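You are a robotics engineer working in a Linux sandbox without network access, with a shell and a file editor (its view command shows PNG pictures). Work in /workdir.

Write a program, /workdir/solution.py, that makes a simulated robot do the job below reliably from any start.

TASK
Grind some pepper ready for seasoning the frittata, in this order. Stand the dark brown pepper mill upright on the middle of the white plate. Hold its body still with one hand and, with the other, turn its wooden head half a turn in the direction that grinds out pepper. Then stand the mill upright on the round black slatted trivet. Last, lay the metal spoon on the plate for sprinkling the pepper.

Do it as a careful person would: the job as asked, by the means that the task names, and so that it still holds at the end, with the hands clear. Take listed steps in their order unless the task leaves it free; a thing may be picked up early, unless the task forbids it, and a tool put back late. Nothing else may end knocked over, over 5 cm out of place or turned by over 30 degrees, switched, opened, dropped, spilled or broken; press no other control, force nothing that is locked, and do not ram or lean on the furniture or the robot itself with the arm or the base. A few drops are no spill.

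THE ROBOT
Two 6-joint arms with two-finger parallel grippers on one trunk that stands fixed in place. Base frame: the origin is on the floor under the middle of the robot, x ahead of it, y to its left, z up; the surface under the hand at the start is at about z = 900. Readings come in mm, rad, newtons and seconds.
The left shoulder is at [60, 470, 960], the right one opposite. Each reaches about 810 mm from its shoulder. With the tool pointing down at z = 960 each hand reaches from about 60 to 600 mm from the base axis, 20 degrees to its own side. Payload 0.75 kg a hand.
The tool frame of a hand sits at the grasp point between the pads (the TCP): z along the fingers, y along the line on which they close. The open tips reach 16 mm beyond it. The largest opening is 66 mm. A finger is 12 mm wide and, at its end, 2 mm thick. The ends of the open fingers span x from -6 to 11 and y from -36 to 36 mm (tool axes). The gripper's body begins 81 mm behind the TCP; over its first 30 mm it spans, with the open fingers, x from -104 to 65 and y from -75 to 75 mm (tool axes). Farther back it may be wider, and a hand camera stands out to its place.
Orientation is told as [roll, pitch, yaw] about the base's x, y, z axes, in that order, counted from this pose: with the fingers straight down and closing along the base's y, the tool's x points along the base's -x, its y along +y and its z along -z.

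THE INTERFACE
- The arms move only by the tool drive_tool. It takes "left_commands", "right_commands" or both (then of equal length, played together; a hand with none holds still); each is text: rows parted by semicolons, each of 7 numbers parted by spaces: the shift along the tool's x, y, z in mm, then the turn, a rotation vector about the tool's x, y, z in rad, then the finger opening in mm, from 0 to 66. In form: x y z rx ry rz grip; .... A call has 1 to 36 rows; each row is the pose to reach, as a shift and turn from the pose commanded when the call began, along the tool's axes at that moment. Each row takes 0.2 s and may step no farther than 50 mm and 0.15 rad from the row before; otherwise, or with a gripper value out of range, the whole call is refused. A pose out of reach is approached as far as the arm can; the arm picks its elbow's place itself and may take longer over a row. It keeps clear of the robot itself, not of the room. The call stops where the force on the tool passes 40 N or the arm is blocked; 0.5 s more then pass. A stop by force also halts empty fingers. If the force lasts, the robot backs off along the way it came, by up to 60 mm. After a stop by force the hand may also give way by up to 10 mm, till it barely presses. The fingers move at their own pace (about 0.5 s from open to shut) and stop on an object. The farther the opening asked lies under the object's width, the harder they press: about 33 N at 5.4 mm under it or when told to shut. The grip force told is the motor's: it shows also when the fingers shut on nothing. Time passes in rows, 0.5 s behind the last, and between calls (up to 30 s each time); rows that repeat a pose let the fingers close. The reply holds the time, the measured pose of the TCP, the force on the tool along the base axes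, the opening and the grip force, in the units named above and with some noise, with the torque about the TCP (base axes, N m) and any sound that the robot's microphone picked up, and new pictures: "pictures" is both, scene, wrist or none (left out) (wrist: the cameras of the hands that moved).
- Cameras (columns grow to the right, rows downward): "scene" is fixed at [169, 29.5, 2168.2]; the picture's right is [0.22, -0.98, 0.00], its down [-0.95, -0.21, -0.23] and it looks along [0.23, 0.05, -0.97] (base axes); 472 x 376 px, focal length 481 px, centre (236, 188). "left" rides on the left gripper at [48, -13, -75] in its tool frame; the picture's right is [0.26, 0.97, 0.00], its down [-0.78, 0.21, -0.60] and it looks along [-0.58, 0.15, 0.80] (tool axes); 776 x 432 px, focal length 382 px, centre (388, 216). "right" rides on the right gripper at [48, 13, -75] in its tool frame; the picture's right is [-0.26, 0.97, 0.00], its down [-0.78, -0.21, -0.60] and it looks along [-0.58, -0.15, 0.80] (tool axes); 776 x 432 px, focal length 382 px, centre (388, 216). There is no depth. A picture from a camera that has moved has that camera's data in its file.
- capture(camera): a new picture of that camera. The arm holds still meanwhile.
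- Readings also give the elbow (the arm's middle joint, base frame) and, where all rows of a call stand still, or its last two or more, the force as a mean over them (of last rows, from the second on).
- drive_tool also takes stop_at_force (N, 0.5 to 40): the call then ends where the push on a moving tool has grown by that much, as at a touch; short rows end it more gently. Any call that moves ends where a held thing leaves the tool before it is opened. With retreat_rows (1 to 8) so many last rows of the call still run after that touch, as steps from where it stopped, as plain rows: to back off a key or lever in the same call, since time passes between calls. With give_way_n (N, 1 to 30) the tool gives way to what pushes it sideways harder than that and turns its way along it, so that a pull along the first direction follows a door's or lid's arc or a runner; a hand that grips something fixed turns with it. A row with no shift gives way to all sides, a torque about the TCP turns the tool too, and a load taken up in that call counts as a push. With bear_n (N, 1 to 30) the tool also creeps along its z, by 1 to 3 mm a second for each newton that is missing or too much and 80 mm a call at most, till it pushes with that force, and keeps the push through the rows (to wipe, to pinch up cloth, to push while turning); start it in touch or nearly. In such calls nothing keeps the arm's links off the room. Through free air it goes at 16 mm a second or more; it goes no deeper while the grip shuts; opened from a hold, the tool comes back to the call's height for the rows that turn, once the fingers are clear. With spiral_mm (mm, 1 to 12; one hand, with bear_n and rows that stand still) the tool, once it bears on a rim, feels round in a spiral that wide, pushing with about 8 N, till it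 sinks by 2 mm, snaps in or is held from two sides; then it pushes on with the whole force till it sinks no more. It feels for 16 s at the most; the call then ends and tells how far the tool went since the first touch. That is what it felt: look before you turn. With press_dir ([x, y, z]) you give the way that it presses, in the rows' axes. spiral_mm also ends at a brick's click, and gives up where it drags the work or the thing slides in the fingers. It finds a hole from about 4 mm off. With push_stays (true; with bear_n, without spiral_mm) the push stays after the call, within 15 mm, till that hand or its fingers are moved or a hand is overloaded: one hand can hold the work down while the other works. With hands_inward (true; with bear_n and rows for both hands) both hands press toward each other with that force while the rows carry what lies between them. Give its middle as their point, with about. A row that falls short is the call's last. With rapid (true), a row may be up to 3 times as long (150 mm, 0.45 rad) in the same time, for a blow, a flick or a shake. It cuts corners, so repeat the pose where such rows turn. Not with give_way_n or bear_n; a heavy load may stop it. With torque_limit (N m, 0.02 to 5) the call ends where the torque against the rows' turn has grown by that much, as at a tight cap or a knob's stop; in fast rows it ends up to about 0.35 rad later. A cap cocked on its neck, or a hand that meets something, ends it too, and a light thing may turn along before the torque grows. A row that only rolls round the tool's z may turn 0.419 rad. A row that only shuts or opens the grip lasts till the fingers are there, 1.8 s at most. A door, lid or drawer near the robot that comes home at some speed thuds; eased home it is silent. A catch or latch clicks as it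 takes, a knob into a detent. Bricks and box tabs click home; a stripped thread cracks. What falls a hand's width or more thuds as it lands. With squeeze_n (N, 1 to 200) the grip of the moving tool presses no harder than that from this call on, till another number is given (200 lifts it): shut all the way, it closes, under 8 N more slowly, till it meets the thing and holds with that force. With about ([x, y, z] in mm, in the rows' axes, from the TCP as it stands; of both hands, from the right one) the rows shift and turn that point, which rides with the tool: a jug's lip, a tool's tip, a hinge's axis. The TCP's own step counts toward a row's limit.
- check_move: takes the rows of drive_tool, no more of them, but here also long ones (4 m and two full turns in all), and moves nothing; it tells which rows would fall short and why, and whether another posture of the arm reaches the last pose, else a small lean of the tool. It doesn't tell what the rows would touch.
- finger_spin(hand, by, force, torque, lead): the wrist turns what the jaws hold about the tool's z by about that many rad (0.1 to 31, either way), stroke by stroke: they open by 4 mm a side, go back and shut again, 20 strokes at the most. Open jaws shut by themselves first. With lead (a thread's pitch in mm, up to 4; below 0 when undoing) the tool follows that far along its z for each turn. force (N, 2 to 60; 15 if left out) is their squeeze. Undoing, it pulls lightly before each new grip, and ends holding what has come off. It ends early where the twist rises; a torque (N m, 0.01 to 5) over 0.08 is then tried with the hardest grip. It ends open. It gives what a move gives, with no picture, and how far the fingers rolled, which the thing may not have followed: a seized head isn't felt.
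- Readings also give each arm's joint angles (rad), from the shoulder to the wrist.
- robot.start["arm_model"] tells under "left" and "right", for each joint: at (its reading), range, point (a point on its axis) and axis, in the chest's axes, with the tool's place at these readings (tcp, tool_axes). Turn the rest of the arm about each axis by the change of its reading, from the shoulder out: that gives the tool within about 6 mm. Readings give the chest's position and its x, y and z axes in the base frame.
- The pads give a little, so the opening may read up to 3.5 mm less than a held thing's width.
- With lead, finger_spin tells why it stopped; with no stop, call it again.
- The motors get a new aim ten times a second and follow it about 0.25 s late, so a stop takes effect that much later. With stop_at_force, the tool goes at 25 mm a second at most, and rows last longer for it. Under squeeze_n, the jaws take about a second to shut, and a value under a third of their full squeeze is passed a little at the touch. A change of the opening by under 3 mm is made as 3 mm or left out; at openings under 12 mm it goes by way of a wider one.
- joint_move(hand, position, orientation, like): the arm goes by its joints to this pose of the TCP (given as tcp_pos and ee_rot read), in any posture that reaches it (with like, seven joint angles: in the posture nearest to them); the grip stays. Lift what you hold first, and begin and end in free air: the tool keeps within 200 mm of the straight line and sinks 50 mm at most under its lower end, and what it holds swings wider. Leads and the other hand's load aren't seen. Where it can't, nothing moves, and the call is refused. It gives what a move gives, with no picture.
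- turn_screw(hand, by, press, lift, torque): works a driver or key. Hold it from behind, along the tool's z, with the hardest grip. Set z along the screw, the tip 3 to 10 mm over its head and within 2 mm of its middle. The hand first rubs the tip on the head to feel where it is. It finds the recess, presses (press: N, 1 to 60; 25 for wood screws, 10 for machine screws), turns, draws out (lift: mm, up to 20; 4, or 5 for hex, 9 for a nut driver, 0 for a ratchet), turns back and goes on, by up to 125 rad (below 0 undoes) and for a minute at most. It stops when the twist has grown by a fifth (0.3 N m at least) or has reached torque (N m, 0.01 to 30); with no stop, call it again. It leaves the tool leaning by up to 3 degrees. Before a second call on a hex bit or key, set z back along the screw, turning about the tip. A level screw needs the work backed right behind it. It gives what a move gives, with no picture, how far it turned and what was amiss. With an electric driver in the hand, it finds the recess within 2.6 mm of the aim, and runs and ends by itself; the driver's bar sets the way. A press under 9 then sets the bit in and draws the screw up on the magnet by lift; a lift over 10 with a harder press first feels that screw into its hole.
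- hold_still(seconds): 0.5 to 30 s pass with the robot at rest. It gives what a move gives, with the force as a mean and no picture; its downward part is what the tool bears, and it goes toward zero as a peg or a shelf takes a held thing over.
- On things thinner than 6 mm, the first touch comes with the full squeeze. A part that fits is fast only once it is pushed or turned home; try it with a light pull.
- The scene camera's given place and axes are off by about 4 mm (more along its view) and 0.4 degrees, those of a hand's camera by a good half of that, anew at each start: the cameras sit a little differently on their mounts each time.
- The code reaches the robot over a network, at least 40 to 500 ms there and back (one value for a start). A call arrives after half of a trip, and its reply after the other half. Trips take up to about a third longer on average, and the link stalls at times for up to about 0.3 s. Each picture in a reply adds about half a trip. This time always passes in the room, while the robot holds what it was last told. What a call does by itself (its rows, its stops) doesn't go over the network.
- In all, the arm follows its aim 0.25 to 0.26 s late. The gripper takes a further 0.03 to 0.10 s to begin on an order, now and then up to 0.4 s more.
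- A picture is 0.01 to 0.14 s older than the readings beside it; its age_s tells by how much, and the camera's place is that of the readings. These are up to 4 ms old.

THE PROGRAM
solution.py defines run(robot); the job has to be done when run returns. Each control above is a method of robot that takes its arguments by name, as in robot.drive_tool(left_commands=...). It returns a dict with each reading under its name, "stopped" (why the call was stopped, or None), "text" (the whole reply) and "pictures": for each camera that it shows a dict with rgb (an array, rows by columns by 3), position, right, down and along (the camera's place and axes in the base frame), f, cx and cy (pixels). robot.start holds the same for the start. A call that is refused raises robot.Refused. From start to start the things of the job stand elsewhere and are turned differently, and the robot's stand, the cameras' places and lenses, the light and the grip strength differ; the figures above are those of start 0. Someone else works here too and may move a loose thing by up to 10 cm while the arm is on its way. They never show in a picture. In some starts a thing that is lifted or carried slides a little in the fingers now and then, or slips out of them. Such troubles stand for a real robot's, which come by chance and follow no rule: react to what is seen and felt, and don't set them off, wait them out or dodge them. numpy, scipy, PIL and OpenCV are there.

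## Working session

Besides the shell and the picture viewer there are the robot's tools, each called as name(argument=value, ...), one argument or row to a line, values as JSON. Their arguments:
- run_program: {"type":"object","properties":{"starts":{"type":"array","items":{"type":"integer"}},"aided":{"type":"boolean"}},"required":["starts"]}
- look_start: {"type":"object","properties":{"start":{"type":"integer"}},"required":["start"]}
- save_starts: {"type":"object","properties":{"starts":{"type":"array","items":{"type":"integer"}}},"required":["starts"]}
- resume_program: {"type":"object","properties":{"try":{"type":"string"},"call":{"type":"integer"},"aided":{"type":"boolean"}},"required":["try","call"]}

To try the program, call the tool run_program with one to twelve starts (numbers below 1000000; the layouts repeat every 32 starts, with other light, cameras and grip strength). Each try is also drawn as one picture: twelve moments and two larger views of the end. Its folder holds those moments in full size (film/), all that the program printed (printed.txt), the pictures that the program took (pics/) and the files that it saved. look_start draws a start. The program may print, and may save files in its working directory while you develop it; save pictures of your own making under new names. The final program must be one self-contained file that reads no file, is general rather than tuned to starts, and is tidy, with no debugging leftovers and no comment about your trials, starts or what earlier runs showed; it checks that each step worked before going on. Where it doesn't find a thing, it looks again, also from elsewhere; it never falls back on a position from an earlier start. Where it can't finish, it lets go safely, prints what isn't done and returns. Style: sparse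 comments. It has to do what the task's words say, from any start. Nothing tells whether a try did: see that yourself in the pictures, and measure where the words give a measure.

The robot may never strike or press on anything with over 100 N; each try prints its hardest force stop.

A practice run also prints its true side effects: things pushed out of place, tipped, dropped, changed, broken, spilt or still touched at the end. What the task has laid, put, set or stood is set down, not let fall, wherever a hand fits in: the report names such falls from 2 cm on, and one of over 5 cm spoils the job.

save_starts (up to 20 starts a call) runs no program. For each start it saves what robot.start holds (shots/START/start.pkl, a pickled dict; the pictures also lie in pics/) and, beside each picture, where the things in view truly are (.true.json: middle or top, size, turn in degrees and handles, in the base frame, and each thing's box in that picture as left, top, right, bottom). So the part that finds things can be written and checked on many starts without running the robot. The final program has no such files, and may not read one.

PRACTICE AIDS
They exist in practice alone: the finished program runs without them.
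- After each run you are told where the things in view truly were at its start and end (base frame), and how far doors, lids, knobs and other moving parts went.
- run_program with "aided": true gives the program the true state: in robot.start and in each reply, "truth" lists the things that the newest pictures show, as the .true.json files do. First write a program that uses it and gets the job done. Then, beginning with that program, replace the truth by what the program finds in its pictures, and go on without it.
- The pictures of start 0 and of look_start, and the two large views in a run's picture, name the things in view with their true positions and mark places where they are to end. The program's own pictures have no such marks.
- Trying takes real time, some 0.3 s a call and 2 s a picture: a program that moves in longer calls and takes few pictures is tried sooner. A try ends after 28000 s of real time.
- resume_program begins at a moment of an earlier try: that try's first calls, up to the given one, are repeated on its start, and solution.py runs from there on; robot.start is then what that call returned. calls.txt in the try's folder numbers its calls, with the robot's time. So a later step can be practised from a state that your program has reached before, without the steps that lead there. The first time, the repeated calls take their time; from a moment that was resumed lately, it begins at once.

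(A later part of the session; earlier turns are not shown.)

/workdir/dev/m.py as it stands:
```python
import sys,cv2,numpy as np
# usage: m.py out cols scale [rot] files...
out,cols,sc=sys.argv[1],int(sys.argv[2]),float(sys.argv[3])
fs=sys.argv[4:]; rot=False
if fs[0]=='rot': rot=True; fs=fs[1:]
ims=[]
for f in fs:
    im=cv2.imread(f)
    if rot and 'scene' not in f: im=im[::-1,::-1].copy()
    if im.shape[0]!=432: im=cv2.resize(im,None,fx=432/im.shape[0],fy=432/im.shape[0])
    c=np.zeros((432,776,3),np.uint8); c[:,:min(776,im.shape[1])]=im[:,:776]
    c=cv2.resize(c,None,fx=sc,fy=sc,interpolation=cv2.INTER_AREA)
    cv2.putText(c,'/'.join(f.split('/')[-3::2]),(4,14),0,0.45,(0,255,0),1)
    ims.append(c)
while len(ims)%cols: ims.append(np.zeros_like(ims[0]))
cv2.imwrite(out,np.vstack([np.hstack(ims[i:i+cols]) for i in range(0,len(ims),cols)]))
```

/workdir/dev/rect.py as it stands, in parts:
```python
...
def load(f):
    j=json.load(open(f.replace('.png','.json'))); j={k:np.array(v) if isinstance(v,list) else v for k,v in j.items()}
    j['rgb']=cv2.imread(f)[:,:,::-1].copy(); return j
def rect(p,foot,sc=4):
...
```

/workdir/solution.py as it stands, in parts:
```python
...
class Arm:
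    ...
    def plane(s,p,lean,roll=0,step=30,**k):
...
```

View /workdir/view/a.png

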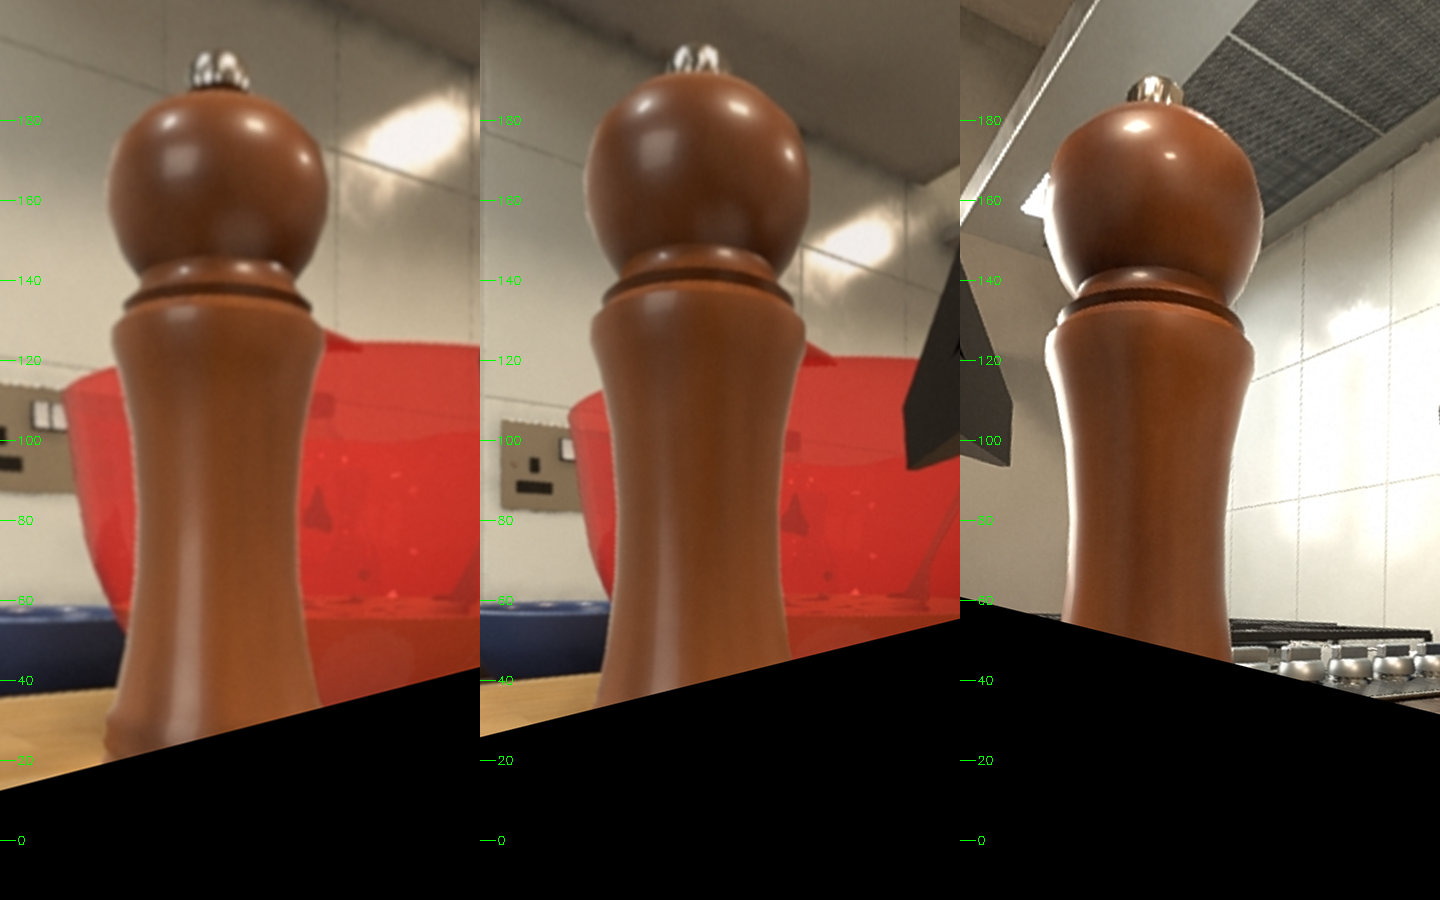

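```bash
cd /workdir; python3 - <<'E'
import pickle,numpy as np
log=pickle.load(open('runs/004_start0/log.pkl','rb'))
for l in log:
    if l['tag'] in('over','off'): print(np.degrees(l['r']['left_joint angles']).round(1), [x for x in l['r']['text'].split('\n') if 'reach' in x], [k for k in l['r'] if 'reach' in k], l['r']['stopped'])
E
mkdir -p src; cat > src/a_head.py <<'E'
"""Grind pepper over the plate, park the mill on the trivet, lay the spoon on the plate.

Units are mm and rad in the robot's base frame.
"""
import cv2
import numpy as np
from scipy import ndimage
from scipy.spatial.transform import Rotation

rad = np.radians
UP = np.array([0.0, 0.0, 1.0])
TOOL_DOWN = np.diag([-1.0, 1.0, -1.0])
OPEN = 66.0
COUNTER = 900.0


class Failed(Exception):
    """A step could not be done."""


def turn(vector):
    return cv2.Rodrigues(np.asarray(vector, float))[0]


def rotvec(matrix):
    return Rotation.from_matrix(matrix).as_rotvec()


def unit(v):
    return v / np.linalg.norm(v, axis=-1, keepdims=True)


def heading(angle):
    return np.array([np.cos(angle), np.sin(angle), 0.0])


def wrap(angle):
    return (angle + np.pi) % (2 * np.pi) - np.pi


def aim(yaw, lean, roll=0.0):
    """Tool axes with the fingers leaning from straight down toward the heading yaw."""
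    return turn([0, 0, yaw]) @ turn([0, -lean, 0]) @ TOOL_DOWN @ turn([0, 0, roll])


E
cat > src/b_arm.py <<'E'
# ---------------------------------------------------------------- arms

class Arm:
    """One arm, moved along paths with its joints' friction allowed for."""

    def __init__(self, robot, name):
        self.robot, self.name = robot, name
        model = robot.start["arm_model"][name]
        points = np.array(model["point"] + [model["tcp"]])[[1, 3, 5, 7]]
        self.shoulder = points[0] + robot.start["chest position"]
        self.upper, self.fore, self.hand = np.linalg.norm(np.diff(points, axis=0), axis=1)
        self.opening = OPEN
        self.learnt = np.zeros((2, 4))
        self.read(robot.start)
        self.home = self.p.copy()
        self.resync()

    def read(self, reply):
        self.p = np.array(reply[self.name + "_tcp_pos"])
        self.R = Rotation.from_euler("xyz", reply[self.name + "_ee_rot"]).as_matrix() @ TOOL_DOWN
        self.width = reply[self.name + "_gripper_width"]
        self.force = np.array(reply.get(self.name + "_mean force", reply[self.name + "_wrist_force"]))
        self.angles = np.array(reply[self.name + "_joint angles"])

    def bearing(self, p):
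        return np.arctan2(p[1] - self.shoulder[1], p[0] - self.shoulder[0])

    def distance(self, p):
        return np.linalg.norm((p - self.shoulder)[:2])

    def stretch(self, p, R):
        """How far the wrist is from the shoulder, as a share of the straight arm."""
        return np.linalg.norm(p - self.hand * R[:, 2] - self.shoulder) / (self.upper + self.fore)

    def joints(self, p, R):
        """Base, shoulder, elbow and wrist angles of a pose, and the tool's remaining turn."""
        wrist = p - self.hand * R[:, 2] - self.shoulder
        base, out = np.arctan2(wrist[1], wrist[0]), np.hypot(wrist[0], wrist[1])
        a, b = self.upper, self.fore
        elbow = np.arccos(np.clip((wrist @ wrist - a * a - b * b) / (2 * a * b), -1, np.cos(rad(8))))
        shoulder = np.arctan2(out, wrist[2]) - np.arctan2(b * np.sin(elbow), a + b * np.cos(elbow))
        lean = np.arctan2(R[:, 2] @ heading(base), -R[2, 2])
        return np.array([base, shoulder, elbow, np.pi - lean - shoulder - elbow]), aim(base, lean).T @ R

    def pose(self, q, rest):
        R = aim(q[0], np.pi - q[1:].sum()) @ rest
        p = self.shoulder + self.hand * R[:, 2]
        for length, angle in ((self.upper, q[1]), (self.fore, q[1] + q[2])):
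            p = p + length * (np.sin(angle) * heading(q[0]) + np.cos(angle) * UP)
        return p, R

    def lag(self, q):
        """Reading minus command of each joint while it falls (row 0) and rises (row 1)."""
        out = self.upper * np.sin(q[1]) + self.fore * np.sin(q[1] + q[2])
        usual = [[0.25, 0.1 + 0.0050 * out, 0.9, 0.5], [-0.25, -0.2 + 0.0008 * out, -0.3, -0.15]]
        return rad(usual) + self.learnt

    def resync(self):
        """Make the commanded pose a known one, without moving the arm."""
        q, rest = self.joints(self.p, self.R)
        p, R = self.pose(q - self.lag(q).mean(0), rest)
        angles = Rotation.from_matrix(R @ TOOL_DOWN).as_euler("xyz")
        self.read(self.robot.joint_move(hand=self.name, position=p.tolist(), orientation=angles.tolist(),
                                        like=self.angles.tolist()))
        self.command = p, R

    def drive(self, poses, **options):
        """Send commanded poses as they are."""
        rows = []
        for p, R in poses:
            p0, R0 = rows[-1] if rows else self.command
            swing = rotvec(R @ R0.T)
            n = int(max(np.linalg.norm(p - p0) / 48, np.linalg.norm(swing) / 0.14)) + 1
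            rows += [(p0 + (p - p0) * t, turn(swing * t) @ R0) for t in np.arange(1, n + 1) / n]
        for i in range(0, len(rows), 36):
            part = rows[i:i + 36]
            p0, R0 = self.command
            text = "; ".join(" ".join(f"{v:.4f}" for v in (*R0.T @ (p - p0), *rotvec(R0.T @ R), self.opening))
                             for p, R in part)
            reply = self.robot.drive_tool(**{self.name + "_commands": text}, **options)
            self.read(reply)
            self.command = part[-1]
            if reply["stopped"] or any("out of reach" in key for key in reply):
                self.resync()
                return False
        return True

    def follow(self, poses, learn=True):
        """Take the tool through these poses; False if it was stopped."""
        at = self.joints(self.p, self.R)[0]
        lag = at - self.joints(*self.command)[0]
        run = np.zeros(4)
        commands = []
        for p, R in poses:
            q, rest = self.joints(p, R)
            moving = abs(q - at) > rad(0.06)
            step = np.where(moving, q - at, 0)
            run = np.where(step * run < 0, step, run + step)
            at = at + step
            limits = self.lag(q)
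            lag = np.where(run == 0, lag, np.where(run > 0, limits[1], limits[0]))
            commands.append(self.pose(q - lag, rest))
        done = self.drive(commands + commands[-1:] * 2)
        if done and learn:
            miss = np.clip(self.joints(self.p, self.R)[0] - q, -rad(0.6), rad(0.6))
            for j in np.flatnonzero(abs(run) > rad(0.5)):
                self.learnt[int(run[j] > 0), j] += 0.7 * miss[j]
            self.learnt = np.clip(self.learnt, -rad(1.2), rad(1.2))
        return done

    def line(self, p, R, step=25.0):
        """Poses along a straight line, the tool turning with the arm's own plane."""
        (q0, rest0), (q1, rest1) = self.joints(self.p, self.R), self.joints(p, R)
        lean0, lean1 = np.pi - q0[1:].sum(), np.pi - q1[1:].sum()
        yaw0, yaw1 = q0[0] - self.bearing(self.p), q1[0] - self.bearing(p)
        spin = rotvec(rest0.T @ rest1)
        swing = abs(lean1 - lean0) + np.linalg.norm(spin) + abs(q1[0] - q0[0])
        n = int(max(np.linalg.norm(p - self.p) / step, swing / 0.11)) + 1
        poses = []
        for t in np.arange(1, n + 1) / n:
            point = self.p + (p - self.p) * t
            yaw = self.bearing(point) + yaw0 + (yaw1 - yaw0) * t
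            poses.append((point, aim(yaw, lean0 + (lean1 - lean0) * t) @ rest0 @ turn(spin * t)))
        return poses

    def move(self, p, R, step=25.0, within=None, learn=True):
        for _ in range(4):
            if not self.follow(self.line(p, R, step), learn):
                raise Failed(f"the {self.name} arm was stopped on its way")
            if within is None or np.linalg.norm(p - self.p) < within:
                break

    def facing(self, p, lean, roll=0.0):
        return aim(self.bearing(p), lean, roll)

    def grip(self, opening, **options):
        self.opening = opening
        self.drive([self.command] * 4, **options)

    def look(self):
        return self.robot.capture(camera=self.name)["pictures"][self.name]


E
cat > dev/spy.py <<'E'

import pickle
LOG=[]
class Spy:
    def __init__(s,r): s._r=r; s.start=r.start; s.Refused=r.Refused; s.last=dict(r.start); s.truth=r.start.get('truth'); s.tag=''
    def __getattr__(s,n):
        f=getattr(s._r,n)
        def g(**k):
            r=f(**k)
            if 'truth' in r and r.get('pictures'): s.truth=r['truth']
            if 'clock' in r: s.last={a:b for a,b in r.items() if a not in('pictures','truth')}
            LOG.append(dict(call=n,k=k,tag=s.tag,state=s.last,pictures=r.get('pictures'),truth=[t for t in r.get('truth',[]) if any(x in t['name'] for x in('pepper','plate','spoon','trivet'))]))
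            return r
        return g
    def T(s,name):
        for t in s.truth:
            if t['name']==name and 'centre' in t: return t
def savelog(robot):
    for l in LOG:
        for p in (l['pictures'] or {}).values(): p['jpg']=cv2.imencode('.png',p['rgb'])[1]
    out=[dict(l,pictures={c:{a:b for a,b in p.items() if a!='rgb'} for c,p in (l['pictures'] or {}).items()}) for l in LOG]
    pickle.dump(dict(start={a:b for a,b in robot.start.items() if a!='pictures'},log=out),open('log.pkl','wb'))
E
cat > dev/explore4.py <<'E'
def run(robot):
  robot=Spy(robot)
  try:
    L,Rt=Arm(robot,'left'),Arm(robot,'right')
    def mv(A,p,R,tag,look=True,**k):
        robot.tag=tag; p=np.array(p,float); A.move(p,R,**k)
        print(A.name,tag,p.round(0),'err',(A.p-p).round(1),np.degrees(rotvec(A.R@R.T)).round(1),np.degrees(A.learnt).round(1).tolist(),A.force.round(0))
        if look: A.look()
    m=np.array(robot.T('pepper mill')['centre'])-[0,0,63]; pl=np.array(robot.T('dinner plate')['centre']); pl[2]=906
    A,B=(L,Rt) if m[1]>0 else (Rt,L)
    def side(A,m,views):
        u=heading(A.bearing(m))
        for back,h,lean in views: mv(A,m-u*back+UP*h,A.facing(m,rad(lean)),'side',step=20 if back>0 else 10)
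        return u
    u=side(A,m,[(170,130,50),(120,100,55),(90,95,72),(45,80,72),(0,78,72)])
    A.grip(0); A.look()
    mv(A,m+UP*98,A.facing(m,rad(72)),'lift')
    mv(A,pl+UP*130,A.facing(pl,rad(72)),'carry')
    mv(A,pl+UP*88,A.facing(pl,rad(72)),'low',look=False)
    for i in range(1,7): mv(A,pl+UP*(88-3*i),A.facing(pl,rad(72)),'down',look=False,learn=False)
    A.grip(66); A.look()
    m=np.array(robot.T('pepper mill')['centre'])-[0,0,63]
    u=side(A,m,[(50,85,72),(110,100,55),(130,160,35),(100,200,20),(55,215,5)])
    for ro in (-45,0,45): mv(A,m-u*45+UP*225,A.facing(m,rad(10),rad(ro)),'roll')
    mv(A,m-u*140+UP*220,A.facing(m,rad(10)),'away')
    side(B,m,[(170,130,50),(120,100,55),(80,90,80),(45,80,80)])
  finally:
    savelog(robot)
E
cat src/a_head.py src/b_arm.py dev/spy.py dev/explore4.py > solution.py
```

```text
[ 5.530e+01  3.590e+01  0.000e+00  1.730e+01 -7.000e-01  1.156e+02
 -1.000e-01] ['left hand out of reach, approached as far as the arm can: row 4 (row 4: the arm is stretched; short by 10.0 mm and 0.035 rad)'] ['left hand out of reach, approached as far as the arm can'] None
[ 52.6  42.3   0.   13.4   6.  116.9 -44.4] ['left hand out of reach, approached as far as the arm can: row 3 (row 3: the arm is stretched; short by 18.0 mm and 0.0 rad)'] ['left hand out of reach, approached as far as the arm can'] None
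```

run_program(
  starts=[1],
  aided=true,
)

```text
start 1: the program ran to its end; ended at 79 s after 53 calls; force stops 0; side effects: none; picture: runs/007_start1/film.png
truly, at the start (base frame, mm): pepper mill middle [592.0, 68.0, 1001.0], turned -90.0 degrees; dinner plate middle [357.0, 102.0, 912.0], turned 2.0 degrees; pepper mill head middle [592.0, 68.0, 1090.0], turned to 0.0 degrees (shut 0.0, open 360.0); trivet top [365.0, 407.0, 918.0], turned 40.0 degrees; spoon middle [418.0, -222.0, 909.0], turned -92.0 degrees; trivet middle [365.0, 407.0, 909.0], turned 40.0 degrees; salt mill head middle [630.0, -510.0, 1052.0], turned to 0.0 degrees (shut 0.0, open 360.0); oven temperature dial middle [219.0, 530.0, 796.0], turned to 0.0 degrees (shut 0.0, open 260.0); salt mill middle [630.0, -510.0, 963.0], turned -90.0 degrees; back left burner knob middle [598.0, 308.0, 917.0], turned to 0.0 degrees (shut 0.0, open 180.0)
truly, at the end (base frame, mm): pepper mill middle [359.0, 102.0, 969.0], turned -104.0 degrees; dinner plate middle [357.0, 102.0, 912.0], turned 2.0 degrees; pepper mill head middle [359.0, 102.0, 1058.0], turned to 0.0 degrees (shut 0.0, open 360.0); trivet top [365.0, 407.0, 918.0], turned 40.0 degrees; spoon middle [418.0, -222.0, 909.0], turned -92.0 degrees; pepper mill nut middle [359.0, 102.0, 1090.0], turned to 0.0 degrees (shut 0.0, open 180.0); top drawer unit drawer middle [459.0, 100.0, 769.0], slid to 0.0 (shut 0.0, open 475.0); trivet middle [365.0, 407.0, 909.0], turned 40.0 degrees; courgette slice middle [638.0, -53.0, 984.0], turned -23.0 degrees; courgette slice middle [658.0, -15.0, 984.0], turned 151.0 degrees; back left burner knob middle [598.0, 308.0, 917.0], turned to 0.0 degrees (shut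 0.0, open 180.0); courgette slice middle [664.0, -83.0, 984.0], turned 156.0 degrees; courgette slice middle [678.0, -49.0, 984.0], turned 138.0 degrees; courgette slice middle [702.0, -7.0, 984.0], turned -57.0 degrees; second drawer unit drawer middle [459.0, 100.0, 628.0], slid to 0.0 (shut 0.0, open 475.0); wooden chopping board middle [688.0, -70.0, 920.0], turned -91.0 degrees
truly, parts that move: pepper mill head turns from 0 (shut) to 360 (open) degrees: 0 at the start, 0 to 0 on the way, 0 at the end; salt mill head turns from 0 (shut) to 360 (open) degrees: 0 at the start, 0 to 0 on the way, 0 at the end; oven temperature dial turns from 0 (shut) to 260 (open) degrees: 0 at the start, 0 to 0 on the way, 0 at the end; back left burner knob turns from 0 (shut) to 180 (open) degrees: 0 at the start, 0 to 0 on the way, 0 at the end; pepper mill nut turns from 0 (shut) to 180 (open) degrees: 0 at the start, 0 to 0 on the way, 0 at the end; front left burner knob turns from 0 (shut) to 180 (open) degrees: 0 at the start, 0 to 0 on the way, 0 at the end; top drawer unit drawer slides from 0 (shut) to 475 (open) mm: 0 at the start, 0 to 0 on the way, 0 at the end; back middle burner knob turns from 0 (shut) to 180 (open) degrees: 0 at the start, 0 to 0 on the way, 0 at the end
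0.1] [[-0.2, 0.8, 0.0, 0.1], [0.0, 0.2, 0.2, 0.3]] [ 0. -3.  6.]
left down [357. 102. 991.] err [ 0.   0.6 -1.5] [-0.1  0.1  0.1] [[-0.2, 0.8, 0.0, 0.1], [0.0, 0.2, 0.2, 0.3]] [ 2. -1.  7.]
left down [357. 102. 988.] err [-0.2  0.3 -0.5] [0.1 0.2 0. ] [[-0.2, 0.8, 0.0, 0.1], [0.0, 0.2, 0.2, 0.3]] [0. 2. 5.]
left down [357. 102. 985.] err [-0.7  0.2 -0.7] [-0.   0.   0.2] [[-0.2, 0.8, 0.0, 0.1], [0.0, 0.2, 0.2, 0.3]] [ 2. -1.  7.]
left down [357. 102. 982.] err [0.  0.1 0.7] [-0.1  0.1 -0.1] [[-0.2, 0.8, 0.0, 0.1], [0.0, 0.2, 0.2, 0.3]] [-3.  0.  7.]
left down [357. 102. 979.] err [ 0.4 -0.1  3.5] [-0.7 -0.5 -0. ] [[-0.2, 0.8, 0.0, 0.1], [0.0, 0.2, 0.2, 0.3]] [ 2. -1.  9.]
left down [357. 102. 976.] err [ 0.4 -0.1  6.5] [-0.7 -0.5 -0. ] [[-0.2, 0.8, 0.0, 0.1], [0.0, 0.2, 0.2, 0.3]] [ 1.  2. 11.]
left side [327. 141. 991.] err [0.1 0.2 3.6] [-0.4 -0.5 -0. ] [[-0.2, 0.6, 0.0, 0.1], [0.0, 0.2, 0.2, 0.2]] [  9. -11.  -7.]
left side [ 290.  187. 1006.] err [0.5 1.3 3.1] [-0.6 -0.1  0.2] [[-0.2, 0.2, 0.1, 0.1], [0.0, 0.2, 0.2, 0.2]] [  1.  -2. -11.]
left side [ 277.  203. 1066.] err [-0.5  0.7  2.8] [-0.4 -0.3 -0.1] [[-0.2, 0.2, 0.1, 0.1], [0.0, -0.2, 0.2, 0.1]] [-7.  7. -7.]
left side [ 296.  180. 1106.] err [ 0.8 -0.9  0.1] [ 0.1  0.1 -0.1] [[-0.2, 0.2, -0.2, 0.1], [0.0, 0.0, 0.2, 0.3]] [-8.  9. -9.]
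left side [ 324.  145. 1121.] err [-0.1 -0.7  0.1] [-0.1 -0.2 -0.2] [[-0.2, 0.2, -0.1, 0.1], [0.0, -0.0, 0.2, 0.1]] [-10.  13. -11.]
left roll [ 331.  137. 1131.] err [ 2.2 -0.   3.6] [-0.6 -0.5 -0. ] [[-0.2, 0.1, -0.1, -0.1], [0.0, -0.0, 0.2, 0.1]] [ 5. -7.  0.]
left roll [ 331.  137. 1131.] err [ 0.1  0.6 -0.6] [0.  0.  0.3] [[-0.2, 0.1, -0.1, -0.1], [0.0, -0.0, 0.2, 0.1]] [ 1. -1.  5.]
left roll [ 331.  137. 1131.] err [ 0.3 -0.1  0.6] [0.1 0.1 0. ] [[-0.2, 0.1, -0.1, -0.1], [0.0, -0.0, 0.2, 0.1]] [-11.  14. -13.]
left away [ 271.  211. 1126.] err [ 0.1 -0.6  0.7] [-0.1 -0.2 -0.2] [[-0.2, 0.1, -0.1, -0.2], [0.0, -0.0, 0.2, 0.1]] [  9. -10.   9.]
right side [ 280.  -49. 1036.] err [-0.1  1.   0.1] [-0.1  0.   0.3] [[0.0, 0.0, -0.2, 0.1], [-0.0, 0.1, 0.0, 0.0]] [ -6. -12.  -3.]
right side [ 303.   -4. 1006.] err [-2.   0.2  0.4] [ 0.2 -0.2  0.1] [[0.0, 0.0, 0.0, -0.1], [-0.0, -0.0, 0.0, 0.0]] [ -6. -13.  -0.]
right side [322.  31. 996.] err [ 2.6 -0.5 -0.7] [ 0.1 -0.1 -0.2] [[0.0, 0.0, 0.0, -0.3], [-0.0, 0.2, 0.0, 0.0]] [-4. -9.  4.]
right side [338.  62. 986.] err [-1.2  1.6  0.4] [ 0.1 -0.2  0.2] [[0.0, 0.0, -0.1, -0.3], [-0.0, 0.3, 0.0, -0.1]] [ -7. -14.   1.]
```

```bash
cd /workdir; head -10 runs/007_start1/printed.txt | cut -c1-200; cd runs/007_start1/pics;  python3 /workdir/dev/m.py /workdir/view/a.png 4 0.5 rot $(ls *.png | grep -v 000_)
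```

```text
left side [ 456.  170. 1068.] err [ 0.2 -1.4  1. ] [ 0.  -0.1 -0.3] [[-0.1, 0.0, 0.0, 0.1], [0.0, 0.1, 0.0, 0.0]] [-10.   9.  -4.]
left side [ 496.  140. 1038.] err [1.5 0.1 0.6] [-0.  -0.   0.2] [[-0.1, 0.0, -0.2, 0.1], [0.0, 0.2, 0.0, 0.0]] [-12.   9.  -1.]
left side [ 520.  122. 1033.] err [-1.2  0.3  0.4] [-0.  -0.   0.1] [[-0.1, 0.0, -0.2, 0.1], [0.0, 0.0, 0.2, 0.0]] [ 3. -0.  6.]
left side [ 556.   95. 1018.] err [-0.3  3.2 -1.9] [0.3 0.2 0.2] [[-0.1, 0.0, 0.1, 0.1], [0.0, -0.1, 0.2, 0.1]] [-13.  10.  -1.]
left side [ 592.   68. 1016.] err [-0.8 -0.7 -1.7] [0.  0.1 0.2] [[-0.1, 0.0, 0.2, 0.1], [0.0, -0.1, 0.2, -0.0]] [-16.  12.  -1.]
left lift [ 592.   68. 1036.] err [ 1.8  0.  -8.5] [0.5 0.9 0.1] [[-0.1, 0.4, 0.0, 0.1], [0.0, -0.1, 0.2, 0.3]] [ -1.  -1. -12.]
left carry [ 357.  102. 1036.] err [-0.4 -1.8 -4. ] [0.2 0.4 0. ] [[-0.2, 0.8, 0.0, -0.0], [0.0, -0.1, 0.1, 0.3]] [ 11. -12.  -4.]
left low [357. 102. 994.] err [-0.2  0.2 -3.4] [ 0.4  0.3 -0.1] [[-0.2, 0.8, 0.0, 0.1], [0.0, 0.2, 0.2, 0.3]] [ 0. -3.  6.]
left down [357. 102. 991.] err [ 0.   0.6 -1.5] [-0.1  0.1  0.1] [[-0.2, 0.8, 0.0, 0.1], [0.0, 0.2, 0.2, 0.3]] [ 2. -1.  7.]
left down [357. 102. 988.] err [-0.2  0.3 -0.5] [0.1 0.2 0. ] [[-0.2, 0.8, 0.0, 0.1], [0.0, 0.2, 0.2, 0.3]] [0. 2. 5.]
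```

View /workdir/view/a.png

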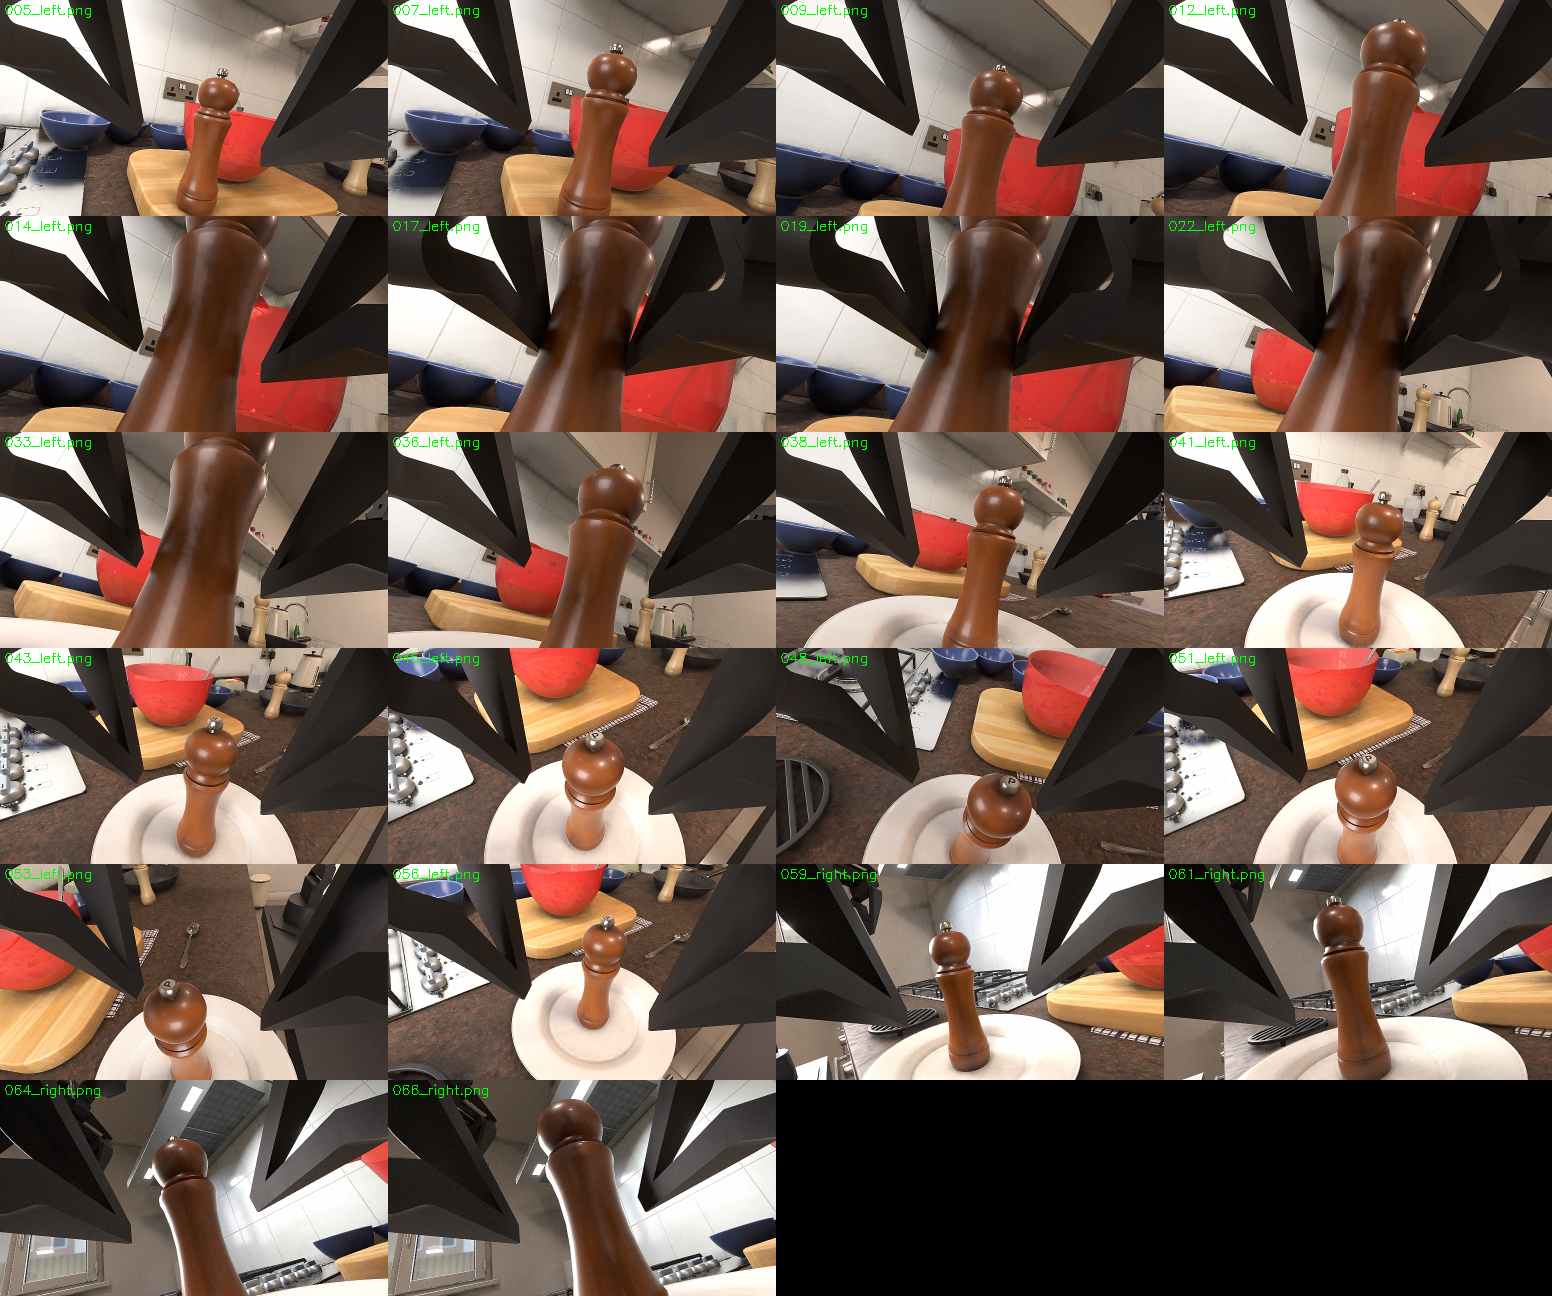

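```bash
cd /workdir
cat > dev/data.py <<'E'
import pickle,cv2,numpy as np
def pics(run):
    d=pickle.load(open(f'/workdir/runs/{run}/log.pkl','rb')); out=[]
    for i,l in enumerate(d['log']):
        for c,p in l['pictures'].items():
            p=dict(p); p['rgb']=cv2.imdecode(p.pop('jpg'),1); p['cam']=c; p['tag']=l['tag']; p['state']=l['state']; p['i']=i; p['run']=run
            p['T']={t['name']:t for t in l['truth'] if 'centre' in t}
            if 'pepper mill' in p['T']: p['foot']=np.array(p['T']['pepper mill']['centre'])-[0,0,63]
            out.append(p)
    return out
E
python3 - <<'E'
import sys; sys.path.insert(0,'dev')
from data import *; from rect import rect
P=pics('007_start1')
cv2.imwrite('view/a.png',np.hstack([rect(P[i],P[i]['foot']) for i in (1,10,19)]))
E
```

```text
(no output)
```

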